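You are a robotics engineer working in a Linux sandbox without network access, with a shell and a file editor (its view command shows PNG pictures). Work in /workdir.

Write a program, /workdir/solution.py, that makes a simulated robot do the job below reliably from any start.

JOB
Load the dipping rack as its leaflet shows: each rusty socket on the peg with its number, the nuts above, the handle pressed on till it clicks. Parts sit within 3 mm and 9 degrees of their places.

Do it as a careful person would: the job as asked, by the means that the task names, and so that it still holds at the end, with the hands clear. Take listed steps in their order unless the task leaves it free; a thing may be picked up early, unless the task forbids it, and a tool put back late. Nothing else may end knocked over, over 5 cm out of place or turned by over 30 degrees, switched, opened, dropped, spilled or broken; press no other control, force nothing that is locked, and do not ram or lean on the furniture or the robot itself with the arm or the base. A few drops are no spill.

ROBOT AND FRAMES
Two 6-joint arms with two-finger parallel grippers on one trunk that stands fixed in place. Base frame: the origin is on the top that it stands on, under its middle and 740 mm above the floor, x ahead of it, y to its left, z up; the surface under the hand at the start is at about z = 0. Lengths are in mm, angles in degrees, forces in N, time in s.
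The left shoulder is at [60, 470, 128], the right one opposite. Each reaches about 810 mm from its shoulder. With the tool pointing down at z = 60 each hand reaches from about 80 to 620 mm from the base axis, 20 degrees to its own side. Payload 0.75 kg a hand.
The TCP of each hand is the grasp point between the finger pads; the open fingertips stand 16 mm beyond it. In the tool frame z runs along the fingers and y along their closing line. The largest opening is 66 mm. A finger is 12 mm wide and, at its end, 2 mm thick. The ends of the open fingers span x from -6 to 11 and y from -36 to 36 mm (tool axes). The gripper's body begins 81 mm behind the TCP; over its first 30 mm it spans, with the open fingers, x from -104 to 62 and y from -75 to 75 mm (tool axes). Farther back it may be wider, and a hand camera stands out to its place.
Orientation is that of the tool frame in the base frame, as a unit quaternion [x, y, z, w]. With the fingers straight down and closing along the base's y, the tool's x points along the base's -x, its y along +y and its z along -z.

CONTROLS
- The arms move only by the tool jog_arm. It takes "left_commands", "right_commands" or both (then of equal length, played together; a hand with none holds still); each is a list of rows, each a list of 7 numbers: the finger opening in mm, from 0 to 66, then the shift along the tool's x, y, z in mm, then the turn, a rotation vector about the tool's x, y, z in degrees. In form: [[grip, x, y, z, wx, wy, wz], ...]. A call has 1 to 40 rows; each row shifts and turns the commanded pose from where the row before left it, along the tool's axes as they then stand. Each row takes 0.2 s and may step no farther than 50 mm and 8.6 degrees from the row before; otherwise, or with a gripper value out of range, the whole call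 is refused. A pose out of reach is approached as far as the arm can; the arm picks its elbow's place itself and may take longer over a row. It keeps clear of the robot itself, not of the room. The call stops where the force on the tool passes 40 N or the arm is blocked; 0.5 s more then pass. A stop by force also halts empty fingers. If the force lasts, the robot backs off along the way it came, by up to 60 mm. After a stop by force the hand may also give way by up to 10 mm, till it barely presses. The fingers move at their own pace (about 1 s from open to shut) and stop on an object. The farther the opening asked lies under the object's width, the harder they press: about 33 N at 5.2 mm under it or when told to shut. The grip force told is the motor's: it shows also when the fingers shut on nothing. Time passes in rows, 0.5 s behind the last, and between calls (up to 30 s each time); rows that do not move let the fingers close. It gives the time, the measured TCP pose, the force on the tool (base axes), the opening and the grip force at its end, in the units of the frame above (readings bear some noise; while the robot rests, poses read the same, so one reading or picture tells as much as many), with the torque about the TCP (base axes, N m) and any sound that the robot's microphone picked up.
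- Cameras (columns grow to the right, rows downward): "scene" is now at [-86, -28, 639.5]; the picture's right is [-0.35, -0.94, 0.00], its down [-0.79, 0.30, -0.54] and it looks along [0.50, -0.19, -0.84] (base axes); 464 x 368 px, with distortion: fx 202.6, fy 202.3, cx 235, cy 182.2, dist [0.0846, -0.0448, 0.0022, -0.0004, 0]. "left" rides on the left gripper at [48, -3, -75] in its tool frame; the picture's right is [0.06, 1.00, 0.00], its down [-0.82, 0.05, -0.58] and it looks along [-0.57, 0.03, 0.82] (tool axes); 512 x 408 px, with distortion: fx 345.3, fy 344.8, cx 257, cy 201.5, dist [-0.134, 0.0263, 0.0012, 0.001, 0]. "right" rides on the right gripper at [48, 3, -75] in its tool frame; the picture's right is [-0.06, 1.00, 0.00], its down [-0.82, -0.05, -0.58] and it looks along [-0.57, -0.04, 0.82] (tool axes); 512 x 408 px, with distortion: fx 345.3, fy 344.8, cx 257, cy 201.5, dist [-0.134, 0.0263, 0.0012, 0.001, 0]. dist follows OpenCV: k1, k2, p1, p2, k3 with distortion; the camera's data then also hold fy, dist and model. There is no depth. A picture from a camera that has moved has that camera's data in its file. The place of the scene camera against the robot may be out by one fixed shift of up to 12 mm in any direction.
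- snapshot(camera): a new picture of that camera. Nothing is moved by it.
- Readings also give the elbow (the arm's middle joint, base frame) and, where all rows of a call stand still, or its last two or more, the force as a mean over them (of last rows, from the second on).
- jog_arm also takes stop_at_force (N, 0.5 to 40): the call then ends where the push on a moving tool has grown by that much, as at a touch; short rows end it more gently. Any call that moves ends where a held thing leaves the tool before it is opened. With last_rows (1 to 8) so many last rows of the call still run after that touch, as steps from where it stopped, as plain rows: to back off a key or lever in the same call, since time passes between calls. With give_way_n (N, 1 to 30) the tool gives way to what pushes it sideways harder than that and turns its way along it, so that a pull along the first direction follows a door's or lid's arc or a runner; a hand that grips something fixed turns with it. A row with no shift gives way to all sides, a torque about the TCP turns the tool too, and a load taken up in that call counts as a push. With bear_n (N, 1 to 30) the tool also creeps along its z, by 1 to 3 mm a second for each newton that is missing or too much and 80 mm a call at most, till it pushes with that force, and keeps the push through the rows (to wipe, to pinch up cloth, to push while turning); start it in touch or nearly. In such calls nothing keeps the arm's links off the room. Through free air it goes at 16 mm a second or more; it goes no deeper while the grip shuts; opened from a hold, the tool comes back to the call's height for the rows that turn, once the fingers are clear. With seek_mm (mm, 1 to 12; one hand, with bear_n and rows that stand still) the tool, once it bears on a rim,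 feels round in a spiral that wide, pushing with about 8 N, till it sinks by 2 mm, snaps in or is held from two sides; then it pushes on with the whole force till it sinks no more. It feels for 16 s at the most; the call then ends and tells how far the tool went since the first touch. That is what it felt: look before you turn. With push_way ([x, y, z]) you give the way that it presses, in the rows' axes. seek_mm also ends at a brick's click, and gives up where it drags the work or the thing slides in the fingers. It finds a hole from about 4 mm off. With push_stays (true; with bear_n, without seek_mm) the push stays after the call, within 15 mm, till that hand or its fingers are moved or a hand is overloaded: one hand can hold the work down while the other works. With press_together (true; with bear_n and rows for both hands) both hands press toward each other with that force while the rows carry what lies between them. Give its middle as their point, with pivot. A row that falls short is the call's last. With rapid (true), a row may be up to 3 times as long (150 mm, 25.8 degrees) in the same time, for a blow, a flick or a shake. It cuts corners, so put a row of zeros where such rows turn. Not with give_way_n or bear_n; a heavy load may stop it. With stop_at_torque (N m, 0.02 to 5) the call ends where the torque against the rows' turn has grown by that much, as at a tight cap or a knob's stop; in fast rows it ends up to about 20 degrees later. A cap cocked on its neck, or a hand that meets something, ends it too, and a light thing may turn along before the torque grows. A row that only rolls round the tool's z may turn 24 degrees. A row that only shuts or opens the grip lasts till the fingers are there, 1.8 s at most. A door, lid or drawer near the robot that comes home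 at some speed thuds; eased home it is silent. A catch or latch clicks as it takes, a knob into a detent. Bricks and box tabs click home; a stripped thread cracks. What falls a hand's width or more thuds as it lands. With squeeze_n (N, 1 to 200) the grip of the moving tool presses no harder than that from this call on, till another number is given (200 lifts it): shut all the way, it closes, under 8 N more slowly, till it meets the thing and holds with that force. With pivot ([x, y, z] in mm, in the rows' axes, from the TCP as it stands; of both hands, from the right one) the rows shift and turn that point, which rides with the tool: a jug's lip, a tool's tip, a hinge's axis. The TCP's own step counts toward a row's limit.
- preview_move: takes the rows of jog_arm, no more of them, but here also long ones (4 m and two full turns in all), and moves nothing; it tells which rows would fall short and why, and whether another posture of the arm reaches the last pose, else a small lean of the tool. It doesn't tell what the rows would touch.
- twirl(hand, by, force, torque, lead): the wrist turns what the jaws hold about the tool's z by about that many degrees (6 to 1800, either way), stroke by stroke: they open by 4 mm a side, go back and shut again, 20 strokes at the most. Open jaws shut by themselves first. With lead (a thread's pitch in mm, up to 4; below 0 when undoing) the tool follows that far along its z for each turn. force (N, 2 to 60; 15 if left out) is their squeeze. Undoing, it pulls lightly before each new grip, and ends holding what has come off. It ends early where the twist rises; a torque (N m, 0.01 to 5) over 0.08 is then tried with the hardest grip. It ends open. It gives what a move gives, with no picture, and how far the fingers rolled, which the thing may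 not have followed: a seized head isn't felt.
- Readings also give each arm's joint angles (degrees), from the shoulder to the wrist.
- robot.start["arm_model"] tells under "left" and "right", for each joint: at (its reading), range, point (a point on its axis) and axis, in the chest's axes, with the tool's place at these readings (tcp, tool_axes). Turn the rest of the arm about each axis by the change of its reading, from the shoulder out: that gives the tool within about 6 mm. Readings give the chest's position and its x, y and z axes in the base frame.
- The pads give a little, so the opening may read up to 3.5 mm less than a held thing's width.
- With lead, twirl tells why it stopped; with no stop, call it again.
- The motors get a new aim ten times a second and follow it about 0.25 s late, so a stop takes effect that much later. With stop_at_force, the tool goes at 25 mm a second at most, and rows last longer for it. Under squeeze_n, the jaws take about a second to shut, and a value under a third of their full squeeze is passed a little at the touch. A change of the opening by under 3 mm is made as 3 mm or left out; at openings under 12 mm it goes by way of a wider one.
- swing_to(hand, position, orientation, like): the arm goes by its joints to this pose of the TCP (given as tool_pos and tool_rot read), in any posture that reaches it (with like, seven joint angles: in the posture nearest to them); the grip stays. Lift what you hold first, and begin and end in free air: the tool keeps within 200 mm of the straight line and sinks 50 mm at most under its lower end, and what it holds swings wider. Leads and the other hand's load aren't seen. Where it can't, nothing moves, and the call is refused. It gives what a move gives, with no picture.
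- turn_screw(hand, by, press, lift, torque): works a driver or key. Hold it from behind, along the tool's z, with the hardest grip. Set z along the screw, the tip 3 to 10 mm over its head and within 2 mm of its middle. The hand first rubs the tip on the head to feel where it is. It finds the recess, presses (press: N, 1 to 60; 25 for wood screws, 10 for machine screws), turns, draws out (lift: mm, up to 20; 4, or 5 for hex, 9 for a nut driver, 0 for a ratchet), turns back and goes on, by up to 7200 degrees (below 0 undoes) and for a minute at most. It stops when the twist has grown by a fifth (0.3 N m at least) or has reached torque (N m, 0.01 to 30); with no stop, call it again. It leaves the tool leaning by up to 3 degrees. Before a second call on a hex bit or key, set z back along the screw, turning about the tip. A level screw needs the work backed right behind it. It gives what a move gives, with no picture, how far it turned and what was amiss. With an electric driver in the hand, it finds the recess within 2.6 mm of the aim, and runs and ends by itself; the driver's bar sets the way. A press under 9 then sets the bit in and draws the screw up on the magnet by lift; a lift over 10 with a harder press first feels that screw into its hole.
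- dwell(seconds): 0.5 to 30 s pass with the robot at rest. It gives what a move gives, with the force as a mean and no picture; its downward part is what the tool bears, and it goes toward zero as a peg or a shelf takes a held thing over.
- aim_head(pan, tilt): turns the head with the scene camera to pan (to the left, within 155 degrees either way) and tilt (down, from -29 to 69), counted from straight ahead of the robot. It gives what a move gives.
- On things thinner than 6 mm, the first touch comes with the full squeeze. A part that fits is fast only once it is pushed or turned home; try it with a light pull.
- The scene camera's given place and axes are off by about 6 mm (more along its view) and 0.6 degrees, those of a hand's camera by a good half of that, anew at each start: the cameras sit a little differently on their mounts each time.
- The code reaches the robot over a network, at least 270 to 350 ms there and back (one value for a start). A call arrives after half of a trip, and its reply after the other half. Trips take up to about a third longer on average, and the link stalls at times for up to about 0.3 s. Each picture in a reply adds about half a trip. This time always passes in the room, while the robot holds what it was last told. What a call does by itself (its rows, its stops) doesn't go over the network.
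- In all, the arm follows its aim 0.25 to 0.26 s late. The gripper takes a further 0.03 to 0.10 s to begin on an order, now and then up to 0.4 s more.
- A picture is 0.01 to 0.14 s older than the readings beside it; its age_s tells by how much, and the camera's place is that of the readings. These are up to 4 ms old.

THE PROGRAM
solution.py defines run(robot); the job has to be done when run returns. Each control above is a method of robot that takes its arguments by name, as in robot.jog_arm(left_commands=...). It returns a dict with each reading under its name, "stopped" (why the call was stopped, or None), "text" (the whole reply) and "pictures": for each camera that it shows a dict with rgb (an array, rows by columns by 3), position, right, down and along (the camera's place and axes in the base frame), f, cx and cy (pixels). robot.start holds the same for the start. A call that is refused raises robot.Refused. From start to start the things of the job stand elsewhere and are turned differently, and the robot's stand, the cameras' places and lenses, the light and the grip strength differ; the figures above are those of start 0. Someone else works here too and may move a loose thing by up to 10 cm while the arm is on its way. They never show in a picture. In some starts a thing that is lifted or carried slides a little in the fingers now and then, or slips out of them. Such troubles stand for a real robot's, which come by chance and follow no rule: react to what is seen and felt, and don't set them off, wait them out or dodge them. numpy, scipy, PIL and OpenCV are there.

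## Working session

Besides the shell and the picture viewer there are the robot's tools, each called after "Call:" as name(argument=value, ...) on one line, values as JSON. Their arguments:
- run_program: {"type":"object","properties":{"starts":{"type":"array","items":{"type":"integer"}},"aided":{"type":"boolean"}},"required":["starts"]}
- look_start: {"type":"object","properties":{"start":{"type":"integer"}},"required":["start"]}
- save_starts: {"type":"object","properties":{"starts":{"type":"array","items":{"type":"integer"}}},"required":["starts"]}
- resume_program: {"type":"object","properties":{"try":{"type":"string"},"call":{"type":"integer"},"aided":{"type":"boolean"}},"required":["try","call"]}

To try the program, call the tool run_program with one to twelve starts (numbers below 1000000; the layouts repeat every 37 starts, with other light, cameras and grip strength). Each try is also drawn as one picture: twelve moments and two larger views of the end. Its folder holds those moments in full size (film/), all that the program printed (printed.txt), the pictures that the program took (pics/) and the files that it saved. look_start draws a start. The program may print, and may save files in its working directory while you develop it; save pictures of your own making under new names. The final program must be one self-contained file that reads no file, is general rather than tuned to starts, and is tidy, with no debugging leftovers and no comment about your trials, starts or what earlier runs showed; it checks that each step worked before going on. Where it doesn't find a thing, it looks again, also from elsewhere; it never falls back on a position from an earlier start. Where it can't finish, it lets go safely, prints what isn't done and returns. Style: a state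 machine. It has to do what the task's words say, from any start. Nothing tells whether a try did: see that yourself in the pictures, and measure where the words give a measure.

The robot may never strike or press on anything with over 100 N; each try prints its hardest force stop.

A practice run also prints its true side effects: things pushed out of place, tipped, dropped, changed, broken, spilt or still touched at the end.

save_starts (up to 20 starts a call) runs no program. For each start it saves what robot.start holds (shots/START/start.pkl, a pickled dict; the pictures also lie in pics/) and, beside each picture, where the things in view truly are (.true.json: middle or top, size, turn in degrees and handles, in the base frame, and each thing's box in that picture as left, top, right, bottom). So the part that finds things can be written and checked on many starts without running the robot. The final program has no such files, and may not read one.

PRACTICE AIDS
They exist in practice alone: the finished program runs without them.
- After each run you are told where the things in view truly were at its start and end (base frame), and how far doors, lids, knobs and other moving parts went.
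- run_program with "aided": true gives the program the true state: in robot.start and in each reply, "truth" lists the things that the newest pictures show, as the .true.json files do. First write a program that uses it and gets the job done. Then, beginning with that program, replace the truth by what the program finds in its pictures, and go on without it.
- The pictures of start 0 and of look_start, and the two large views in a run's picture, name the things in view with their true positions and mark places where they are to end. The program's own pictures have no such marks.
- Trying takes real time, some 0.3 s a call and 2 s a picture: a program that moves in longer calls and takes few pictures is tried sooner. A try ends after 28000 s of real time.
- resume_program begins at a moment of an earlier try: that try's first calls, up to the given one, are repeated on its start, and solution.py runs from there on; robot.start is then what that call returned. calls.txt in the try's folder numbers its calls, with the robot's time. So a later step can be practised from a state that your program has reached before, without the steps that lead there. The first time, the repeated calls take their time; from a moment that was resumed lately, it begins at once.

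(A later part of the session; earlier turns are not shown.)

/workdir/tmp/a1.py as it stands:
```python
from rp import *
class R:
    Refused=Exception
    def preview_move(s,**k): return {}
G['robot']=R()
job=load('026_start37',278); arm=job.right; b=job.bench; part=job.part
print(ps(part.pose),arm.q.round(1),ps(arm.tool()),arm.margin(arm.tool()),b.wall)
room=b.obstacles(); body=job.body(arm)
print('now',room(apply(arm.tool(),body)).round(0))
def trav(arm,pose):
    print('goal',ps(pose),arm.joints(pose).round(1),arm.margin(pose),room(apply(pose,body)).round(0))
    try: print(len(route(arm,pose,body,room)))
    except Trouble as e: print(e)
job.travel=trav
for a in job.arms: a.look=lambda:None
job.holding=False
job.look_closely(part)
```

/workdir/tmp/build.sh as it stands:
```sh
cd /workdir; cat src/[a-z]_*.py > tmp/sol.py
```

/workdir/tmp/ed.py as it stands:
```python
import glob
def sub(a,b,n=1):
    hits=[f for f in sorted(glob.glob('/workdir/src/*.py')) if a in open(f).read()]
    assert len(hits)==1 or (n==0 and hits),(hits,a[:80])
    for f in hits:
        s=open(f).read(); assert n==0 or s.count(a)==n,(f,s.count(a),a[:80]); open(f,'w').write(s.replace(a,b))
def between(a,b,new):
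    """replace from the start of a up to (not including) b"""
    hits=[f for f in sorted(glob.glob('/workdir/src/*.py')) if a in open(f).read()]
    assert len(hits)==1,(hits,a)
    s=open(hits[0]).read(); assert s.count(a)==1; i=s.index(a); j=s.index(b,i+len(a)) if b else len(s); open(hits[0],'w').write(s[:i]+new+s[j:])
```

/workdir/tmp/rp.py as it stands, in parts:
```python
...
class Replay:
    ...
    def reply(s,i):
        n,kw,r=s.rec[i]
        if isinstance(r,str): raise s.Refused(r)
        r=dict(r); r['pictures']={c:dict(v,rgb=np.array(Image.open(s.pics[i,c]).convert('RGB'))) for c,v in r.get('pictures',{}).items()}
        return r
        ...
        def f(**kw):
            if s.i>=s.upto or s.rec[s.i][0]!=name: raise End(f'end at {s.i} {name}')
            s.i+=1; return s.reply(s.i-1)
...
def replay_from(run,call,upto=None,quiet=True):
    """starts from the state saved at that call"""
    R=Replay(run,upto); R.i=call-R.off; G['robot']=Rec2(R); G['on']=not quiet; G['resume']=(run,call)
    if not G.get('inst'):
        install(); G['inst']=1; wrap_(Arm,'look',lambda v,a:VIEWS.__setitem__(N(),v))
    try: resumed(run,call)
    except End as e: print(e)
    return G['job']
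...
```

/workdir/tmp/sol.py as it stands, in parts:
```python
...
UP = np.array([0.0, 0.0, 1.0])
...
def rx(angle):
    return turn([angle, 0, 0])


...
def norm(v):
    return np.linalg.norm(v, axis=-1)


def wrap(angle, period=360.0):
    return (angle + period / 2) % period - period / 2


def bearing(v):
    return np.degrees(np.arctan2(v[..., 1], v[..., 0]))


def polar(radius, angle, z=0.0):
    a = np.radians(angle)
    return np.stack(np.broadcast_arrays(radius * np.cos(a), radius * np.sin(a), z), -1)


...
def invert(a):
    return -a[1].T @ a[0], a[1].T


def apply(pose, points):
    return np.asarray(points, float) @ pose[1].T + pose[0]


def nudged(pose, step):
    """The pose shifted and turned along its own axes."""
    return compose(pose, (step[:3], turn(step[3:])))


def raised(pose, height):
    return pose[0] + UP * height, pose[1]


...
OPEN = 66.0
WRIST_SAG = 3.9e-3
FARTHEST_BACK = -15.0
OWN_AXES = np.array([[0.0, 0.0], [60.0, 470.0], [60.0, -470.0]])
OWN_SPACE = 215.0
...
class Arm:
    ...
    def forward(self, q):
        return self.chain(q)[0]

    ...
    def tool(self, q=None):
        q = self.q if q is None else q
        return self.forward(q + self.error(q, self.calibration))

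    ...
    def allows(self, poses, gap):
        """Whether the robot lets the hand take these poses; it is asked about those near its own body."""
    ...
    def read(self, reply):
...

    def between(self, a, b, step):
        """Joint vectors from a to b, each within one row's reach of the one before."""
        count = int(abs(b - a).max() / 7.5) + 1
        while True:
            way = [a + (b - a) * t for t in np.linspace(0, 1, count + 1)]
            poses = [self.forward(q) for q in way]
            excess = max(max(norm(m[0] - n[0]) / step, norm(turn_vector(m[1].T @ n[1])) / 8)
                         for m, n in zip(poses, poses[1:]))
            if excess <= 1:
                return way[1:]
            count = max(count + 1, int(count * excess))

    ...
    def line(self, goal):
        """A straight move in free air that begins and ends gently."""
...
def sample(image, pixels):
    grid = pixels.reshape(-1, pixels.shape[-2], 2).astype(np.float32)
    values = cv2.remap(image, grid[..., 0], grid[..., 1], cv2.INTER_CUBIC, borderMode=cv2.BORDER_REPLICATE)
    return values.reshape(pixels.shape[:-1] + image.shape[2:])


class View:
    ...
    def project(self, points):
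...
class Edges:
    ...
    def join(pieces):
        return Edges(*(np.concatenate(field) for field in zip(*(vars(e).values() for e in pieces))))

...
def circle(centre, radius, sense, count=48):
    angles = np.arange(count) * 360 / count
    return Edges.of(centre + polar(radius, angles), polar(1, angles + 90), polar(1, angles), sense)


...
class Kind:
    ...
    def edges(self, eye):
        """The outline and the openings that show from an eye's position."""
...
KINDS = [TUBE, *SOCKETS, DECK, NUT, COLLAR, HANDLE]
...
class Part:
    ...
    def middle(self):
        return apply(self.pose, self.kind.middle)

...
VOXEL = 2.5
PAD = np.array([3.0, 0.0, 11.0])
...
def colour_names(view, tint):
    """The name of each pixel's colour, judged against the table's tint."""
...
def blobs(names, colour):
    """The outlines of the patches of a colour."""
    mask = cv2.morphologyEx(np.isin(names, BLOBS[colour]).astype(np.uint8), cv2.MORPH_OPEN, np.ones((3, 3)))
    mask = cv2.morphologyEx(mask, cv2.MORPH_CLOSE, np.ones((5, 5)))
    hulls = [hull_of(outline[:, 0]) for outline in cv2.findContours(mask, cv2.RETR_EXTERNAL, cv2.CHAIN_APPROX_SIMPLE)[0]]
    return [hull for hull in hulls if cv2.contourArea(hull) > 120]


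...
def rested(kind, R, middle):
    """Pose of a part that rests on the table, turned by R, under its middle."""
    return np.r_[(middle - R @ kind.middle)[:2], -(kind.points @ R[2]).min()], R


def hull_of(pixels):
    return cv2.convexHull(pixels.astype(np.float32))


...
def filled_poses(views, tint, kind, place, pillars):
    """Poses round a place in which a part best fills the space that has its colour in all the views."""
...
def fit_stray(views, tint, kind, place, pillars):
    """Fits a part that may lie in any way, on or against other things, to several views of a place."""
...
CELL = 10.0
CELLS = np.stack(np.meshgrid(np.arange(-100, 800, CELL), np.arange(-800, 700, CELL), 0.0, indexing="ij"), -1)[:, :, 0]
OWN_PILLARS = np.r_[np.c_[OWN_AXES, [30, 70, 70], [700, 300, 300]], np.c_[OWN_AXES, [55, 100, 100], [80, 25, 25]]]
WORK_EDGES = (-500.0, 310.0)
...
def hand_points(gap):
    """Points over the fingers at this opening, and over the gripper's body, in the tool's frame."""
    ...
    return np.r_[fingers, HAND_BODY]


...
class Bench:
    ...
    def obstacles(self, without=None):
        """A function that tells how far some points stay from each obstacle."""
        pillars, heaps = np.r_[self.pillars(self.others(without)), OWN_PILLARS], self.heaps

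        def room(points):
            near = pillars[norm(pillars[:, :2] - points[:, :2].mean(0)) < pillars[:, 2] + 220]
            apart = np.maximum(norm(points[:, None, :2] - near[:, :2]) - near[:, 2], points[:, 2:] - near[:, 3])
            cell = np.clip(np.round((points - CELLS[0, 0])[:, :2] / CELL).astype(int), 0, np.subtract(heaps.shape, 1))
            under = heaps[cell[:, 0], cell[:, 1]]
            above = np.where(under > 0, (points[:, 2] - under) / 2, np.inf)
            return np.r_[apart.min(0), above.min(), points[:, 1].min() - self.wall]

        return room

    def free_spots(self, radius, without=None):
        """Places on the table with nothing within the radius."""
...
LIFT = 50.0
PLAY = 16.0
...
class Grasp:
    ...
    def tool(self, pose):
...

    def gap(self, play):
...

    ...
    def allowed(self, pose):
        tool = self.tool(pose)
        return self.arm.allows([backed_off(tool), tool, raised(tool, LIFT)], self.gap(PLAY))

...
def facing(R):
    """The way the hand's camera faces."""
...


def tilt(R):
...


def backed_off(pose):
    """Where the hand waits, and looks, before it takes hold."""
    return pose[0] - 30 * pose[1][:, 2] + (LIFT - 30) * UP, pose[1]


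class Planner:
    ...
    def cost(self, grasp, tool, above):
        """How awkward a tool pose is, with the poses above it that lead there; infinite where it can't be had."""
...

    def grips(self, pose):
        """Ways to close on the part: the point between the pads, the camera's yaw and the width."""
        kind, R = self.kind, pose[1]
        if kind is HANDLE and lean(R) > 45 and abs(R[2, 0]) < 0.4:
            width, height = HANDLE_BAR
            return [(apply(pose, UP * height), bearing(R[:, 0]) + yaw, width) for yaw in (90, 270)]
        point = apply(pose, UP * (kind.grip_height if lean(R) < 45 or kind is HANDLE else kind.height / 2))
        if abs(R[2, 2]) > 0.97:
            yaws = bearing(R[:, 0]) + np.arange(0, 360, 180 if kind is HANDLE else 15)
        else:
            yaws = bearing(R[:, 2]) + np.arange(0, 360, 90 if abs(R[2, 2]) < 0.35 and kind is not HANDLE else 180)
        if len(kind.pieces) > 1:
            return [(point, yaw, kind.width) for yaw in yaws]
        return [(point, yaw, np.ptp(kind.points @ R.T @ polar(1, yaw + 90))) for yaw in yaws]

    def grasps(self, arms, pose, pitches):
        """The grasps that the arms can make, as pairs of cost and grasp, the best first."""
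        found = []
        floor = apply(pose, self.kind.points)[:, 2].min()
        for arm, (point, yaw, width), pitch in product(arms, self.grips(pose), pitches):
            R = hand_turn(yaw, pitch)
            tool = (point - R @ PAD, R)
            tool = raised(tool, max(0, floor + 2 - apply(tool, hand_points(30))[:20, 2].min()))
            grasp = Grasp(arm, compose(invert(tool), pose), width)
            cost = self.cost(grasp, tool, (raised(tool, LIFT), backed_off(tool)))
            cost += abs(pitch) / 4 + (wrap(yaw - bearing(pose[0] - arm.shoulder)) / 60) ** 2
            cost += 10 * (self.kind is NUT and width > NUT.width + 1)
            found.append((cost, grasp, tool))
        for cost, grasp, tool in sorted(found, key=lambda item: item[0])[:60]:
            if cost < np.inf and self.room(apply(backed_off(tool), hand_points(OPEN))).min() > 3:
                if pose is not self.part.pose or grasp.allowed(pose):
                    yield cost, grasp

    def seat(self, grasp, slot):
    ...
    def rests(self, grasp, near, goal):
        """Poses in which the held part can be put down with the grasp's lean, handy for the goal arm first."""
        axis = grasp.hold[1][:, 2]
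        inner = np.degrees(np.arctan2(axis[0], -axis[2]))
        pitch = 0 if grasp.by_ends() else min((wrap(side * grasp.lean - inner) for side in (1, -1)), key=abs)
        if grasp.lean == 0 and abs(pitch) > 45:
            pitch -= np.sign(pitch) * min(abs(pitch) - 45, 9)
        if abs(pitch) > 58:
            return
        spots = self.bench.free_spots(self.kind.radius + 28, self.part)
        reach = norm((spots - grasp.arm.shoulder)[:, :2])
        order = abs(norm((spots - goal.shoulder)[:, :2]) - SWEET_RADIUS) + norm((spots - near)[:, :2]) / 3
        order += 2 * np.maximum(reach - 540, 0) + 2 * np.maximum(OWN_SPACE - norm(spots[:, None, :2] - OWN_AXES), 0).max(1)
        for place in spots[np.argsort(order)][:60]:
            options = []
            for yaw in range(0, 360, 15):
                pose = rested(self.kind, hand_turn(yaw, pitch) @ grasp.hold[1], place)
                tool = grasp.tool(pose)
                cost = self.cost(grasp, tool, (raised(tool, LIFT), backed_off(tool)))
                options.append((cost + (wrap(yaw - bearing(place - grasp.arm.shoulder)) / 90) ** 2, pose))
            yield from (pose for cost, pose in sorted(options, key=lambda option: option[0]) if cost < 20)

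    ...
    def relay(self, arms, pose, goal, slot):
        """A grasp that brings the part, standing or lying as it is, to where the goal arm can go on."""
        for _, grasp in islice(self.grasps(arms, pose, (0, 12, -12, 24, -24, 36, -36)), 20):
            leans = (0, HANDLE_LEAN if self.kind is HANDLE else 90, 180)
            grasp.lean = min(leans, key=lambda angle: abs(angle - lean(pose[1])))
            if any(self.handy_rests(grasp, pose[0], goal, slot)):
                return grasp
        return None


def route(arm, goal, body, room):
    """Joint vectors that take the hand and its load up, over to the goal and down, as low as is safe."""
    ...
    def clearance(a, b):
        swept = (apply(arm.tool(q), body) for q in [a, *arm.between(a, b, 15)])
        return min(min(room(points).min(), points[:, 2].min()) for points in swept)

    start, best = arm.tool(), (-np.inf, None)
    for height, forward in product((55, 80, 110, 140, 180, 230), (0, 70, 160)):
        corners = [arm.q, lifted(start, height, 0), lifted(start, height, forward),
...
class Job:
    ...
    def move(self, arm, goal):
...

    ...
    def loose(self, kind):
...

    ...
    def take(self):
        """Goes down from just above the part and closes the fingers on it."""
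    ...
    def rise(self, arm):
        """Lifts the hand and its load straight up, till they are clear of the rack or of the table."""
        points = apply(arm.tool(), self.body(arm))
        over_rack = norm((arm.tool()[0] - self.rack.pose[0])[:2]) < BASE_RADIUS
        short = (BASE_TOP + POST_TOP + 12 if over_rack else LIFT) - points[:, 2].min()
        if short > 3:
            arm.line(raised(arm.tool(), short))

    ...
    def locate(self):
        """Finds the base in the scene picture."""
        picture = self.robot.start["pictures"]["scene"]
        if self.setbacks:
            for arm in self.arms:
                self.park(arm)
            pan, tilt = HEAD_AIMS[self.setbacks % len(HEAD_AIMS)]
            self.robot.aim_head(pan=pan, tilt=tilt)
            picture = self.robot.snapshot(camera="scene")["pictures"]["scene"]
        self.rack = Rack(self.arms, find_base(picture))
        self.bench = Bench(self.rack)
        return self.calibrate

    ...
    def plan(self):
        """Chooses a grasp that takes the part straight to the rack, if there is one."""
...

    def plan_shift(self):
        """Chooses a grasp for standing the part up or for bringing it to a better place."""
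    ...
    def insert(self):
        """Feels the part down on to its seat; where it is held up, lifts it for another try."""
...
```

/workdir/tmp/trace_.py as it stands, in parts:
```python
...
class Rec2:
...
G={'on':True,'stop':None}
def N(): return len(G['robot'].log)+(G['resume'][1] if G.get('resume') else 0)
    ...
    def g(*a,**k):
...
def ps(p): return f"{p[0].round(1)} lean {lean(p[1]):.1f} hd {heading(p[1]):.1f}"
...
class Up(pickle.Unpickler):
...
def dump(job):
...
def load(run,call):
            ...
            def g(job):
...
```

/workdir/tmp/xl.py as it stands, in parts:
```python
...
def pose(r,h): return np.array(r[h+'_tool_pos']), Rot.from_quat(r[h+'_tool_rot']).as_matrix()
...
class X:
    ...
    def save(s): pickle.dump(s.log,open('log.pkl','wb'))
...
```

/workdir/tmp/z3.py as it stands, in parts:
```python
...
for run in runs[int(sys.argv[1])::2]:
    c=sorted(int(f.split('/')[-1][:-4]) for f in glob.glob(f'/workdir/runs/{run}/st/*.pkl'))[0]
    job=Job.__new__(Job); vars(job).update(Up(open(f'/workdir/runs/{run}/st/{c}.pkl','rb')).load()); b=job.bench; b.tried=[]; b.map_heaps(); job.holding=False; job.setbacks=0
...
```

View /workdir/tmp/m.png

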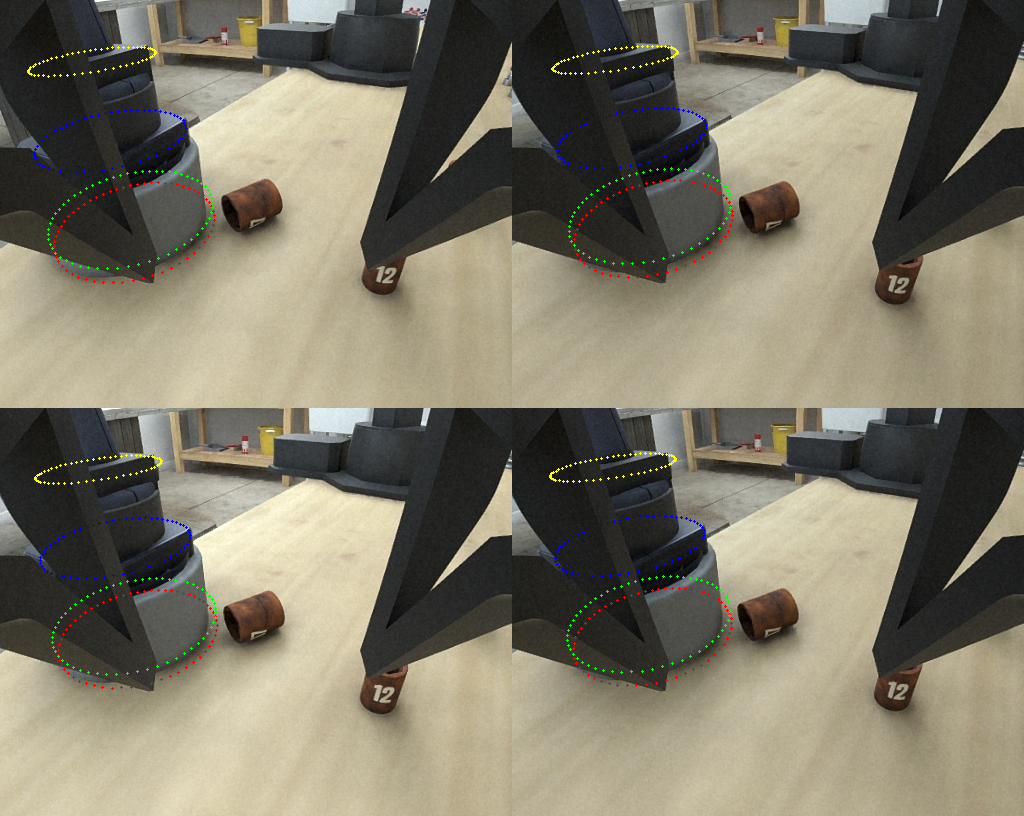

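```bash
cd /workdir/tmp; cat > a4.py <<'E'
from rp import *
S={}
o=sol.fit_stray
def fs(views,tint,kind,place,pillars):
    r=o(views,tint,kind,place,pillars); S['x']=(views,tint,kind.name,place,pillars,r); return r
sol.fit_stray=fs
job=replay_from('026_start64',824,835,quiet=False)
pickle.dump(S['x'],open('stray64.pkl','wb'))
views,tint,kind,place,pillars,r=S['x']; kind=NUT
ims=[]
for v in views:
    c=v.project(apply(r.pose,kind.middle)).round().astype(int); K=5; h=36
    im=v.rgb.astype(np.uint8).copy(); im[v.hidden>0]=im[v.hidden>0]//2+60
    im=cv2.resize(im[c[1]-h:c[1]+h,c[0]-h:c[0]+h],None,fx=K,fy=K,interpolation=cv2.INTER_CUBIC)
    e=kind.edges(apply(invert(r.pose),v.pose[0]))
    for p in (v.project(apply(r.pose,e.points))-c+h+.5)*K: cv2.circle(im,tuple(p.round().astype(int).tolist()),1,(255,255,0),-1)
    ims.append(im[::-1,::-1])
Image.fromarray(np.hstack(ims)).save('m.png')
E
python a4.py
```

```text
[824] == search nut t 1082.8 cpu 1
[828]   rack m 0.89 s 0.94 d [-0.9 -1.1 -1.2] 0.2
[830]   rack m 0.88 s 0.83 d [-0.1  0.3  0.2] 0.0
[832]   rack m 0.90 s 0.97 d [0.4 0.3 0. ] -0.1
[834]   rack m 0.93 s 0.82 d [-0.2 -0.   0. ] 0.0
[834]   STRAY nut [ 320. -129.   69.] 4 m 0.58 s 0.82 [ 319.6 -129.3   66.2] lean 91.2 hd 12.0
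end at 835 snapshot
```

View /workdir/tmp/m.png

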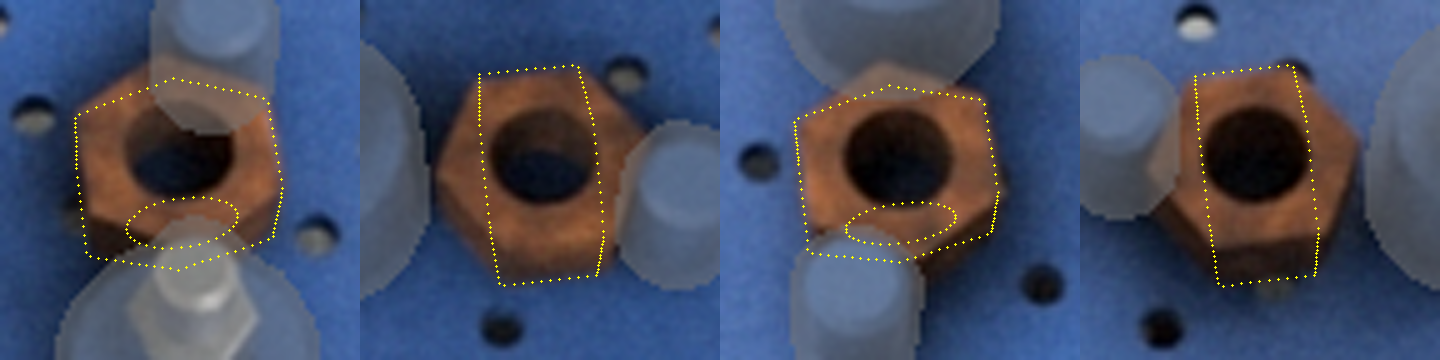

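```bash
cd /workdir; grep -H STRAY runs/*/out.txt | cut -c6-140; ls tmp/*.pkl
```

```text
021_start12/out.txt:[6169]   STRAY handle [423. -86.  20.] 4 m 0.81 s 1.00 [424.5 -86.9  17. ] lean 179.8 hd -26.7
021_start12/out.txt:[6206]   STRAY handle [ 400. -217.   20.] 4 m 0.88 s 1.00 [ 400.  -218.4   17.4] lean 179.7 hd -9.9
021_start14/out.txt:[1909]   STRAY handle [170. -33.  20.] 4 m 0.85 s 1.00 [171.6 -34.7  15.8] lean 179.8 hd -141.1
021_start17/out.txt:[88]   STRAY tube [264. 423.  20.] 4 m 0.24 s 0.47 [201.1 439.1 142.1] lean 66.0 hd -29.8
021_start17/out.txt:[96]   STRAY tube [264. 357.  20.] 4 m 0.13 s 0.75 [209.5 370.6 115.7] lean 44.5 hd -124.6
021_start17/out.txt:[106]   STRAY tube [559. 466.  20.] 4 m 0.23 s 0.39 [617.8 457.1 139.6] lean 61.6 hd 114.5
021_start17/out.txt:[114]   STRAY tube [432. 379.  20.] 4 m 0.00 s 0.00 None
021_start17/out.txt:[122]   STRAY tube [406. 399.  20.] 4 m 0.00 s 0.00 None
021_start17/out.txt:[130]   STRAY tube [406. 344.  20.] 4 m 0.09 s 0.93 [411.2 407.6  18.8] lean 87.8 hd -22.3
021_start17/out.txt:[140]   STRAY tube [348.  98.  20.] 4 m 0.88 s 1.00 [352.3 106.7  22.3] lean 0.6 hd 117.3
021_start18/out.txt:[1471]   STRAY socket 12 [ 305. -152.   20.] 4 m 0.89 s 0.56 [ 305.7 -151.    18.9] lean 90.5 hd 137.4
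021_start18/out.txt:[1486]   STRAY socket 12 [ 306. -152.   20.] 4 m 0.89 s 0.56 [ 305.9 -151.1   19.1] lean 90.5 hd 16.2
021_start18/out.txt:[1501]   STRAY socket 12 [ 306. -152.   20.] 4 m 0.88 s 0.55 [ 305.6 -151.1   18.8] lean 90.9 hd 142.2
021_start23/out.txt:[1216]   STRAY socket 14 [153.  99.  20.] 4 m 0.94 s 1.00 [152.5  99.3  14.1] lean 0.2 hd -3.5
021_start24/out.txt:[873]   STRAY socket 14 [ 494. -127.   20.] 4 m 0.62 s 1.00 [ 499.7 -126.3   10.5] lean 1.4 hd -80.4
021_start24/out.txt:[912]   STRAY socket 14 [ 416. -217.   20.] 4 m 0.51 s 1.00 [ 418.8 -217.     8.8] lean 169.6 hd 55.3
021_start24/out.txt:[929]   STRAY socket 14 [ 414. -212.   20.] 4 m 0.53 s 1.00 [ 419.9 -217.8    7.7] lean 12.1 hd 114.7
021_start24/out.txt:[954]   STRAY socket 14 [ 418. -211.   20.] 4 m 0.53 s 1.00 [ 424.  -215.3    5.6] lean 168.8 hd 18.2
025_start36/out.txt:[135]   STRAY socket 24 [346. 152.  20.] 4 m 0.95 s 1.00 [344.2 151.9  17.7] lean 0.2 hd -171.7
026_start41/out.txt:[254]   STRAY socket 22 [402.  -8.  20.] 4 m 0.89 s 0.96 [402.8  -1.8  16.1] lean 179.8 hd -142.3
026_start44/out.txt:[135]   STRAY socket 24 [353. -30.  20.] 4 m 0.85 s 0.98 [351.2 -29.4  28.9] lean 0.2 hd 21.9
026_start44/out.txt:[1256]   STRAY handle [210. -55.  20.] 4 m 0.78 s 1.00 [210.8 -64.3  11.6] lean 104.0 hd -90.0
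026_start52/out.txt:[625]   STRAY deck [ 401. -171.   20.] 4 m 0.89 s 0.87 [ 393.9 -194.7   34.8] lean 19.9 hd 0.6
026_start64/out.txt:[834]   STRAY nut [ 320. -129.   69.] 4 m 0.58 s 0.82 [ 319.6 -129.3   66.2] lean 91.2 hd 12.0
026_start64/out.txt:[938]   STRAY nut [ 320. -129.   69.] 4 m 0.60 s 0.84 [ 319.6 -129.5   66.7] lean 90.6 hd 12.8
026_start64/out.txt:[1048]   STRAY nut [ 321. -130.   69.] 4 m 0.60 s 0.84 [ 320.1 -129.4   66.4] lean 90.9 hd 10.7
026_start64/out.txt:[1128]   STRAY nut [ 321. -130.   69.] 4 m 0.59 s 0.84 [ 320.2 -129.2   66.6] lean 90.9 hd 12.2
026_start64/out.txt:[1211]   STRAY nut [ 321. -130.   69.] 4 m 0.59 s 0.84 [ 320.4 -130.    66. ] lean 88.4 hd 71.3
tmp/bases.pkl
tmp/cal0.pkl
tmp/cal1.pkl
tmp/handle.pkl
tmp/pnp0.pkl
tmp/pnp1.pkl
tmp/pnp2.pkl
tmp/sends014.pkl
tmp/sends018.pkl
tmp/stray64.pkl
tmp/views014.pkl
```

```bash
cd /workdir/tmp; cp -r ../src src_026; mkdir -p old strays; cat > a5.py <<'E'
import sys,shutil,glob,os
run=sys.argv[1]; shutil.copy(f'/workdir/runs/{run}/code.py',f'/workdir/tmp/old/{run}.py')
os.makedirs(f'old/{run}',exist_ok=True); shutil.move(f'old/{run}.py',f'old/{run}/sol.py'); sys.path.insert(0,f'/workdir/tmp/old/{run}')
from rp import *
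o=sol.fit_stray
def fs(views,tint,kind,place,*a):
    r=o(views,tint,kind,place,*a); pickle.dump((views,tint,kind.name,place,a,r.pose,r.match),open(f'strays/{run}_{N()}.pkl','wb')); print(run,N(),kind.name,round(r.match,2)); return r
sol.fit_stray=fs
sts=sorted(int(f.split('/')[-1][:-4]) for f in glob.glob(f'/workdir/runs/{run}/st/*.pkl'))
todo={}
for c in map(int,sys.argv[2:]): todo[max(s for s in sts if s<c-7)]=c
for s,c in todo.items():
    try: replay_from(run,s,c)
    except Exception as e: print('ERR',run,e)
E
(python a5.py 026_start41 254; python a5.py 026_start44 135 1256;  python a5.py 026_start64 834 938 1211; python a5.py 025_start36 135; python a5.py 021_start12 6169 6206;) 2>&1 | grep -v "^end\|Setb" &
(python a5.py 021_start14 1909; python a5.py 021_start17 140;  python a5.py 021_start18 1471; python a5.py 021_start23 1216; python a5.py 021_start24 873 912 929 954;) 2>&1 | grep -v "^end\|Setb"; wait; ls strays
```

```text
Traceback (most recent call last):
  File "/workdir/tmp/a5.py", line 11, in <module>
    for c in map(int,sys.argv[2:]): todo[max(s for s in sts if s<c-7)]=c
                                         ~~~^^^^^^^^^^^^^^^^^^^^^^^^^
ValueError: max() iterable argument is empty
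Traceback (most recent call last):
  File "/workdir/tmp/a5.py", line 11, in <module>
    for c in map(int,sys.argv[2:]): todo[max(s for s in sts if s<c-7)]=c
                                         ~~~^^^^^^^^^^^^^^^^^^^^^^^^^
ValueError: max() iterable argument is empty
Traceback (most recent call last):
  File "/workdir/tmp/a5.py", line 11, in <module>
    for c in map(int,sys.argv[2:]): todo[max(s for s in sts if s<c-7)]=c
                                         ~~~^^^^^^^^^^^^^^^^^^^^^^^^^
ValueError: max() iterable argument is empty
Traceback (most recent call last):
  File "/workdir/tmp/a5.py", line 11, in <module>
    for c in map(int,sys.argv[2:]): todo[max(s for s in sts if s<c-7)]=c
                                         ~~~^^^^^^^^^^^^^^^^^^^^^^^^^
ValueError: max() iterable argument is empty
Traceback (most recent call last):
  File "/workdir/tmp/a5.py", line 11, in <module>
    for c in map(int,sys.argv[2:]): todo[max(s for s in sts if s<c-7)]=c
                                         ~~~^^^^^^^^^^^^^^^^^^^^^^^^^
ValueError: max() iterable argument is empty
Traceback (most recent call last):
  File "/workdir/tmp/a5.py", line 11, in <module>
    for c in map(int,sys.argv[2:]): todo[max(s for s in sts if s<c-7)]=c
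                                         ~~~^^^^^^^^^^^^^^^^^^^^^^^^^
ValueError: max() iterable argument is empty
Traceback (most recent call last):
  File "/workdir/tmp/a5.py", line 11, in <module>
    for c in map(int,sys.argv[2:]): todo[max(s for s in sts if s<c-7)]=c
                                         ~~~^^^^^^^^^^^^^^^^^^^^^^^^^
ValueError: max() iterable argument is empty
Traceback (most recent call last):
  File "/workdir/tmp/a5.py", line 11, in <module>
    for c in map(int,sys.argv[2:]): todo[max(s for s in sts if s<c-7)]=c
                                         ~~~^^^^^^^^^^^^^^^^^^^^^^^^^
ValueError: max() iterable argument is empty
Traceback (most recent call last):
  File "/workdir/tmp/a5.py", line 11, in <module>
    for c in map(int,sys.argv[2:]): todo[max(s for s in sts if s<c-7)]=c
                                         ~~~^^^^^^^^^^^^^^^^^^^^^^^^^
ValueError: max() iterable argument is empty
Traceback (most recent call last):
  File "/workdir/tmp/a5.py", line 11, in <module>
    for c in map(int,sys.argv[2:]): todo[max(s for s in sts if s<c-7)]=c
                                         ~~~^^^^^^^^^^^^^^^^^^^^^^^^^
ValueError: max() iterable argument is empty
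```

```bash
cd /workdir/tmp; sed -i 's/{run}/{RUN}/g; s/^run=/RUN=/; s/print(run,/print(RUN,/; s/replay_from(run/replay_from(RUN/; s/ERR.,run/ERR'"'"',RUN/' a5.py
(python a5.py 026_start41 254; python a5.py 026_start44 135 1256;  python a5.py 026_start64 834 938 1211; python a5.py 025_start36 135; python a5.py 021_start12 6169 6206;) 2>&1 | grep -v "^end\|Setb" | tail -20 &
(python a5.py 021_start14 1909; python a5.py 021_start17 140;  python a5.py 021_start18 1471; python a5.py 021_start23 1216; python a5.py 021_start24 873 912 929 954;) 2>&1 | grep -v "^end\|Setb" | tail -20; wait; ls strays
```

```text
026_start41 254 socket 22 0.89
026_start44 135 socket 24 0.85
026_start44 1256 handle 0.78
026_start64 834 nut 0.58
026_start64 938 nut 0.6
026_start64 1211 nut 0.59
025_start36 135 socket 24 0.95
021_start12 6169 handle 0.81
021_start12 6206 handle 0.88
021_start14 1909 handle 0.85
021_start17 88 tube 0.24
021_start17 96 tube 0.13
021_start17 106 tube 0.23
021_start17 114 tube 0
021_start17 122 tube 0
021_start17 130 tube 0.09
021_start17 140 tube 0.88
021_start18 1471 socket 12 0.89
021_start23 1216 socket 14 0.94
021_start24 873 socket 14 0.62
021_start24 912 socket 14 0.51
021_start24 929 socket 14 0.53
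021_start24 954 socket 14 0.53
021_start12_6169.pkl
021_start12_6206.pkl
021_start14_1909.pkl
021_start17_106.pkl
021_start17_114.pkl
021_start17_122.pkl
021_start17_130.pkl
021_start17_140.pkl
021_start17_88.pkl
021_start17_96.pkl
021_start18_1471.pkl
021_start23_1216.pkl
021_start24_873.pkl
021_start24_912.pkl
021_start24_929.pkl
021_start24_954.pkl
025_start36_135.pkl
026_start41_254.pkl
026_start44_1256.pkl
026_start44_135.pkl
026_start64_1211.pkl
026_start64_834.pkl
026_start64_938.pkl
```

```bash
cd /workdir/tmp; cat > e.py <<'E'
from ed import *
between('def filled_poses(','def fit_stray(','''def filled_poses(views, tint, kind, place, pillars):
    """Poses round a place in which a part stays within its colour's patches in all views, and covers them."""
    def covered(view, found, points):
        hull = hull_of(view.project(points))
        return max([cv2.intersectConvexConvex(hull, blob)[0] / cv2.contourArea(blob) for blob in found], default=0)

    half = round((45 + kind.radius) / VOXEL)
    grid = place * [1, 1, 0] + VOXEL * np.moveaxis(np.mgrid[-half:half + 1, -half:half + 1, -2:58], 0, -1)
    patches = [blobs(colour_names(view, tint), kind.colour) for view in views]
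    votes = 0
    for view, found in zip(views, patches):
        marks = np.full(view.hidden.shape, -1, np.float32)
        for blob in found:
            cv2.fillConvexPoly(marks, blob.astype(np.int32), 1)
        votes = votes + sample(marks * (view.hidden == 0), view.project(grid)) / len(views)
    for x, y, radius, top in [*pillars, (0, 0, np.inf, 0)]:
        votes[(norm(grid[..., :2] - (x, y)) < radius - 3) & (grid[..., 2] < top - 1)] = -1
    dense = uniform_filter(votes, round(0.7 * kind.width / VOXEL), mode="constant")
    centres = np.unravel_index(dense.argmax(), dense.shape) + np.mgrid[-3:4, -3:4, -3:4].reshape(3, -1).T
    cloud = (kind.points - kind.middle)[::len(kind.points) // 48 or 1]
    cloud = np.r_[0.9 * cloud, 0.5 * cloud] / VOXEL
    scored = []
    for R in Rotation.random(500, random_state=0).as_matrix():
        R = R @ rx(180) if kind.reversible and R[2, 2] < 0 else R
        cells = centres[:, None] + np.round(cloud @ R.T).astype(int)
        fills = votes.take(np.ravel_multi_index(cells.T, votes.shape, mode="clip")).mean(0)
        pose = (grid[0, 0, 0] + VOXEL * centres[fills > fills.max() - 0.02].mean(0) - R @ kind.middle, R)
        cover = np.mean([covered(view, found, apply(pose, kind.points)) for view, found in zip(views, patches)])
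        if fills.max() > 0.1:
            scored.append((fills.max() + cover, pose))
    return [pose for _, pose in sorted(scored, key=lambda item: -item[0])[:16]]


''')
E
python e.py; bash build.sh; cat > a6.py <<'E'
from rp import *
K={k.name:k for k in KINDS}
for f in sorted(glob.glob('strays/*.pkl'))[int(sys.argv[1])::2]:
    views,tint,kind,place,a,pose,m=pickle.load(open(f,'rb')); kind=K[kind]; t=time.time()
    r=fit_stray(views,tint,kind,place,a[0] if a and np.ndim(a[0])==2 else np.zeros((0,4)))
    print(f[7:-4],kind.name,'%.2f -> %.2f'%(m,r.match),pose and ps((apply(pose,kind.middle),pose[1])),'|',r.pose and ps((apply(r.pose,kind.middle),r.pose[1])),'%.0fs'%(time.time()-t))
E
python a6.py 0 > o0 & python a6.py 1 > o1; wait; sort o0 o1
```

```text
021_start12_6169 handle 0.81 -> 0.81 [424.5 -86.9  17. ] lean 179.8 hd -26.7 | [424.5 -86.9  17. ] lean 179.8 hd -26.7 2s
021_start12_6206 handle 0.88 -> 0.88 [ 400.  -218.4   17.4] lean 179.7 hd -9.9 | [ 400.  -218.4   17.4] lean 179.7 hd -177.8 2s
021_start14_1909 handle 0.85 -> 0.85 [171.6 -34.7  15.8] lean 179.8 hd -141.1 | [171.6 -34.7  15.8] lean 179.8 hd -141.1 2s
021_start17_106 tube 0.23 -> 0.23 [617.8 457.1 139.6] lean 61.6 hd 114.5 | [616.1 457.8 138.1] lean 72.9 hd 144.0 2s
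021_start17_114 tube 0.00 -> 0.00 None | None 1s
021_start17_122 tube 0.00 -> 0.00 None | None 1s
021_start17_130 tube 0.09 -> 0.09 [411.2 407.6  18.8] lean 87.8 hd -22.3 | [411.2 407.6  18.8] lean 87.8 hd -22.3 1s
021_start17_140 tube 0.88 -> 0.88 [352.3 106.7  22.3] lean 0.6 hd 117.3 | [352.3 106.7  22.3] lean 0.6 hd -100.1 2s
021_start17_88 tube 0.24 -> 0.23 [201.1 439.1 142.1] lean 66.0 hd -29.8 | [201.6 446.2 142.9] lean 52.8 hd 149.1 1s
021_start17_96 tube 0.13 -> 0.17 [209.5 370.6 115.7] lean 44.5 hd -124.6 | [207.4 372.6 114.3] lean 37.3 hd -148.5 2s
021_start18_1471 socket 12 0.89 -> 0.90 [ 305.7 -151.    18.9] lean 90.5 hd 137.4 | [ 305.8 -151.    18.9] lean 90.4 hd -159.9 1s
021_start23_1216 socket 14 0.94 -> 0.94 [152.5  99.3  14.1] lean 0.2 hd -3.5 | [152.5  99.3  14.1] lean 0.2 hd -4.0 2s
021_start24_873 socket 14 0.62 -> 0.61 [ 499.7 -126.3   10.5] lean 1.4 hd -80.4 | [ 499.9 -126.5   10.8] lean 1.7 hd 160.1 2s
021_start24_912 socket 14 0.51 -> 0.64 [ 418.8 -217.     8.8] lean 169.6 hd 55.3 | [ 417.4 -217.2    5.7] lean 102.5 hd 144.8 2s
021_start24_929 socket 14 0.53 -> 0.60 [ 419.9 -217.8    7.7] lean 12.1 hd 114.7 | [ 419.4 -217.8    5.5] lean 102.0 hd 105.8 2s
021_start24_954 socket 14 0.53 -> 0.59 [ 424.  -215.3    5.6] lean 168.8 hd 18.2 | [ 423.  -215.6    4.7] lean 93.0 hd -73.7 2s
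025_start36_135 socket 24 0.95 -> 0.95 [344.2 151.9  17.7] lean 0.2 hd -171.7 | [344.2 151.9  17.7] lean 0.2 hd -111.8 2s
026_start41_254 socket 22 0.89 -> 0.89 [402.8  -1.8  16.1] lean 179.8 hd -142.3 | [402.8  -1.8  16.1] lean 179.8 hd -142.5 2s
026_start44_1256 handle 0.78 -> 0.78 [210.8 -64.3  11.6] lean 104.0 hd -90.0 | [210.8 -64.2  11.7] lean 104.1 hd -89.9 2s
026_start44_135 socket 24 0.85 -> 0.85 [351.2 -29.4  28.9] lean 0.2 hd 21.9 | [351.2 -29.4  28.9] lean 0.2 hd 21.9 2s
026_start64_1211 nut 0.59 -> 0.90 [ 320.4 -130.    66. ] lean 88.4 hd 71.3 | [ 320.4 -129.5   66.5] lean 0.7 hd -47.2 1s
026_start64_834 nut 0.58 -> 0.88 [ 319.6 -129.3   66.2] lean 91.2 hd 12.0 | [ 319.7 -129.7   66.5] lean 0.8 hd 71.8 1s
026_start64_938 nut 0.60 -> 0.92 [ 319.6 -129.5   66.7] lean 90.6 hd 12.8 | [ 319.7 -129.8   66.9] lean 0.3 hd 133.0 1s
```

```bash
cd /workdir/tmp; diff -rq src_026 ../src; cat > e.py <<'E'
from ed import *
# A: start posture
sub('''    def between(self, a, b, step):''','''    def bend_elbow(self):
        """Brings an arm that stands stretched, or beyond, into the posture that all its moves assume."""
        if self.reply[self.side + "_joint angles"][3] < STRETCHED:
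            q = self.q + [0, -15, 30, 0, -15, 0]
            p, R = self.forward(q)
            self.read(self.robot.swing_to(hand=self.side, position=p.tolist(), like=np.insert(q, 2, 0).tolist(),
                                          orientation=Rotation.from_matrix(R).as_quat().tolist()))
            self.aim = q

    def between(self, a, b, step):''')
sub('FARTHEST_BACK = -15.0\n','FARTHEST_BACK, STRETCHED = -15.0, 20.0\n')
sub('''        picture = self.robot.start["pictures"]["scene"]
        if self.setbacks:''','''        picture = self.robot.start["pictures"]["scene"]
        for arm in self.arms:
            arm.bend_elbow()
        if self.setbacks:''')
# B: route tolerance
between('''        def room(points):
            near = pillars''','''        return room
''','''        def room(points):
            apart = norm(pillars[:, :2] - points[:, :2].mean(0)) - pillars[:, 2]
            near = pillars[apart < 220]
            apart[apart < 220] = np.maximum(norm(points[:, None, :2] - near[:, :2]) - near[:, 2],
                                            points[:, 2:] - near[:, 3]).min(0)
            cell = np.clip(np.round((points - CELLS[0, 0])[:, :2] / CELL).astype(int), 0, np.subtract(heaps.shape, 1))
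            under = heaps[cell[:, 0], cell[:, 1]]
            above = np.where(under > 0, (points[:, 2] - under) / 2, np.inf)
            return np.r_[apart, above.min(), points[:, 1].min() - self.wall]

''')
sub('''        return min(min(room(points).min(), points[:, 2].min()) for points in swept)

    start, best = arm.tool(), (-np.inf, None)
''','''        return min(min((room(points) + cramped).min(), points[:, 2].min()) for points in swept)

    start, best = arm.tool(), (-np.inf, None)
    cramped = np.maximum(6 - room(apply(start, body)), 0)
''')
# C: near own body
sub('''    return pose[0] - 30 * pose[1][:, 2] + (LIFT - 30) * UP, pose[1]''','''    return pose[0] + LIFT * (UP - pose[1][:, 2] * [1, 1, 0]), pose[1]''')
sub('''        return self.arm.allows([backed_off(tool), tool, raised(tool, LIFT)], self.gap(PLAY))''',
'''        return self.arm.allows([raised(backed_off(tool), LIFT), backed_off(tool), tool], self.gap(PLAY))''')
sub('''            cost = self.cost(grasp, tool, (raised(tool, LIFT), backed_off(tool)))
            cost += abs(pitch)''','''            cost = self.cost(grasp, tool, [backed_off(tool)])
            cost += abs(pitch)''')
sub('''            if cost < np.inf and self.room(apply(backed_off(tool), hand_points(OPEN))).min() > 3:
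                if pose is not self.part.pose or grasp.allowed(pose):
                    yield cost, grasp
''','''            if cost < np.inf and self.open_above(tool) and (pose is not self.part.pose or grasp.allowed(pose)):
                yield cost, grasp
''')
sub('''    def grips(self, pose):''','''    def open_above(self, tool):
        return self.room(apply(backed_off(tool), hand_points(OPEN))).min() > 3

    def grips(self, pose):''')
sub('''            yield from (pose for cost, pose in sorted(options, key=lambda option: option[0]) if cost < 20)''',
'''            options.sort(key=lambda option: option[0])
            yield from (pose for cost, pose in options if cost < 20 and self.open_above(grasp.tool(pose)))''')
sub('(0, 12, -12, 24, -24, 36, -36)','(0, 12, -12, 24, -24, 35, -35, 45, -45)')
sub('[55, 100, 100], [80, 25, 25]','[50, 100, 100], [80, 25, 25]')
sub('''        """Lifts the hand and its load straight up, till they are clear of the rack or of the table."""
''','''        """Lifts the hand and its load, straight up if it may, till they are clear of the rack or of the table."""
        if not arm.allows([raised(arm.tool(), LIFT)], arm.grip):
            arm.line(backed_off(arm.tool()))
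''')
E
python e.py && bash build.sh; cat > a7.py <<'E'
from rp import *
import re
class R:
    """stand-in for the robot's own-body limits, from run 027"""
    Refused=Exception
    def preview_move(s,**k):
        side=list(k)[0].split('_')[0]; arm=job.right if side=='right' else job.left
        pose=arm.forward(arm.aim); bad=[]; s.n=getattr(s,'n',0)+1
        for i,r in enumerate(list(k.values())[0],1):
            pose=nudged(pose,np.array(r[1:])); pad=apply(pose,PAD)
            for c,sh in (((60,-470),1),((0,0),0)):
                d=pad[:2]-c; y=abs(wrap(facing(pose[1])-bearing(d),180)); t=tilt(pose[1])
                lim=np.interp(y,[0,20,40,60,90],[0,12,28,44,70])+np.interp(pad[2],[10,30],[np.interp(t,[12,36,48],[121,106,100]),119]) if sh else np.interp(y,[0,30,60,90],[np.interp(t,[0,20],[78,48]),np.interp(t,[0,20,40],[78,67,61]),90,110])
                if norm(d)<lim: bad.append(i)
        return {side+' hand would fall short':'row '+', '.join(map(str,bad))+' (x)'} if bad else {}
G['robot']=rob=R()
for RUN,c in (('026_start52',925),('026_start42',386),('026_start37',278)):
    job=load(RUN,c); job.holding=False; t=time.time(); rob.n=0
    part=job.part
    try:
        s=job.plan(); s=s if s==job.pick else s(); g=job.grasp; T=g.tool(part.pose)
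        print(RUN,g.arm.side,T[0].round(),'facing %.0f tilt %.0f width %.1f'%(facing(T[1]),tilt(T[1]),g.width),rob.n,'%.0fs'%(time.time()-t),len(route(g.arm,backed_off(T),hand_points(66),job.bench.obstacles())))
    except Trouble as e: print(RUN,e,rob.n)
E
python a7.py; python a1.py
```

```text
Files src_026/f_spot.py and ../src/f_spot.py differ
026_start52 right [ 197. -465.   18.] facing 5 tilt 24 width 27.6 7 1s 5
026_start42 left [67. 41. 22.] facing -115 tilt 45 width 23.5 3 0s 3
026_start37 right [ 481. -395.   25.] facing -104 tilt 42 width 29.9 0 0s 5
[ 476.  -415.8   14.9] lean 90.0 hd 164.7 [ -16.5   19.9  110.4   60.7   65.6 -131.1] [ 476.8 -428.9   67.7] lean 129.4 hd 70.6 39.92846393675032 -625.0
now [328. 401. 404. 413. 447. 440. 397. 357. 366. 397. 402. 614. 662. 702. 700. 657. 543. 515. 300. 323.  59. 110. 223. 247. 230. 104.  69.  98. 113.  72.  59.  40.  21.
 640. 968. 329. 620. 938. 299.  inf  -9.]
goal [ 459.7 -463.9  103.5] lean 180.0 hd 0.0 [  0.4  11.6  99.1   2.1  69.6 -80.4] 53.41242491584295 [305. 378. 381. 388. 423. 417. 375. 334. 342. 374. 378. 590. 636. 677. 675. 634. 520. 490. 280. 298.  99. 131. 167. 221. 156. 118. 104. 129. 129.  85.  75.  75.  58.
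 622. 944. 330. 602. 914. 300.  inf  93.]
3
goal [ 494.3 -465.5  103.5] lean 180.0 hd 0.0 [   0.1   17.7   90.     2.1   72.5 -110.7] 49.27206478946884 [320. 393. 396. 399. 437. 434. 393. 351. 354. 389. 389. 601. 636. 686. 683. 650. 535. 497. 302. 302. 115. 152. 167. 228. 185. 145. 118. 127. 222. 110.  99.  75.  58.
 648. 960. 364. 628. 930. 334.  inf  91.]
3
goal [ 430.5 -445.1  103.5] lean 180.0 hd 0.0 [  3.3   6.6 105.9   2.1  67.7 -47.4] 54.099442351503725 [278. 351. 354. 364. 397. 389. 346. 307. 317. 347. 354. 565. 620. 654. 653. 606. 493. 469. 248. 280.  93. 107. 139. 144. 125.  94.  82. 112. 112.  75.  75.  75.  58.
 589. 917. 303. 569. 887. 273.  inf 106.]
3
```

```bash
cd /workdir/tmp; cat > a8.py <<'E'
from rp import *
class R:
    Refused=Exception
    def preview_move(s,**k): return {}
G['robot']=R()
RUN='026_start44'
c=sorted(int(f.split('/')[-1][:-4]) for f in glob.glob(f'/workdir/runs/{RUN}/st/*.pkl'))[0]
job=load(RUN,c); b=job.bench; rack=job.rack; job.holding=False
rng=np.random.default_rng(int(sys.argv[1]))
def dense(kind): return np.concatenate([kind.middle+(kind.points-kind.middle)*[1,1,t] for t in (1,.5,0)])
for i,slot in enumerate(job.slots):
    kind=slot.kind; near=min(job.loose(kind),key=lambda p:norm(p.middle()-rack.pose[0])); b.parts.remove(near)
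    if kind is not DECK and i%2==int(sys.argv[1])%2:
        pil=np.array([p for p in b.pillars([]) if p[2]<WIDE]); res={}
        while sum(map(len,res.values()))<24:
            way=rng.choice(['up','lie','lie','down'] if kind.number else ['up','lie'] if kind in(TUBE,HANDLE) else ['up','up','up','lie'])
            Rm=rz(rng.uniform(0,360))@{'up':np.eye(3),'lie':rx(103 if kind is HANDLE else 90),'down':rx(180)}[way]
            r=115*np.sqrt(rng.random()); place=rack.pose[0]+polar(r,rng.uniform(0,360))
            edge=68 if i>7 else 80
            z=(60 if i>7 else 11) if r<edge-3 else 0
            if edge-3<=r<80+kind.radius: continue
            pose=raised(rested(kind,Rm,place),z); P_=apply(pose,dense(kind))
            if (np.maximum(norm(P_[:,None,:2]-pil[:,:2])-pil[:,2],P_[:,2:]-pil[:,3])<0).any(): continue
            job.part=part=Part(kind,pose); b.parts.append(part)
            try: job.plan_shift(); ok='o'
            except Trouble: ok='X'
            b.parts.remove(part); res.setdefault(('on' if z else 'by',str(way)),[]).append(ok+('%.0f'%r if ok=='X' else ''))
        print(i,kind.name,{k:''.join(v) for k,v in sorted(res.items())},flush=True)
    rack.load.append(Part(kind,slot.pose))
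E
timeout 550 python a8.py 0 > o0 & timeout 550 python a8.py 1 > o1; wait; sort -n o0 o1
```

```text
0 tube {('by', 'lie'): 'oooooooooo', ('by', 'up'): 'ooooooo', ('on', 'lie'): 'ooooo', ('on', 'up'): 'oo'}
1 socket 24 {('by', 'down'): 'oooo', ('by', 'lie'): 'ooooo', ('by', 'up'): 'oooooo', ('on', 'down'): 'ooooo', ('on', 'lie'): 'oo', ('on', 'up'): 'oo'}
2 socket 22 {('by', 'down'): 'o', ('by', 'lie'): 'oooooooooooo', ('by', 'up'): 'oooo', ('on', 'down'): 'oo', ('on', 'lie'): 'ooo', ('on', 'up'): 'oo'}
3 socket 19 {('by', 'down'): 'o', ('by', 'lie'): 'ooooooooooooooo', ('on', 'down'): 'o', ('on', 'lie'): 'ooo', ('on', 'up'): 'oooo'}
4 socket 17 {('by', 'down'): 'oooooo', ('by', 'lie'): 'oooooooooo', ('by', 'up'): 'oo', ('on', 'down'): 'ooo', ('on', 'lie'): 'X72oo'}Traceback (most recent call last):
  File "/workdir/tmp/a8.py", line 12, in <module>
    kind=slot.kind; near=min(job.loose(kind),key=lambda p:norm(p.middle()-rack.pose[0])); b.parts.remove(near)
                         ~~~^^^^^^^^^^^^^^^^^^^^^^^^^^^^^^^^^^^^^^^^^^^^^^^^^^^^^^^^^^^^
ValueError: min() iterable argument is empty
Traceback (most recent call last):
  File "/workdir/tmp/a8.py", line 12, in <module>
    kind=slot.kind; near=min(job.loose(kind),key=lambda p:norm(p.middle()-rack.pose[0])); b.parts.remove(near)
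                         ~~~^^^^^^^^^^^^^^^^^^^^^^^^^^^^^^^^^^^^^^^^^^^^^^^^^^^^^^^^^^^^
ValueError: min() iterable argument is empty
```

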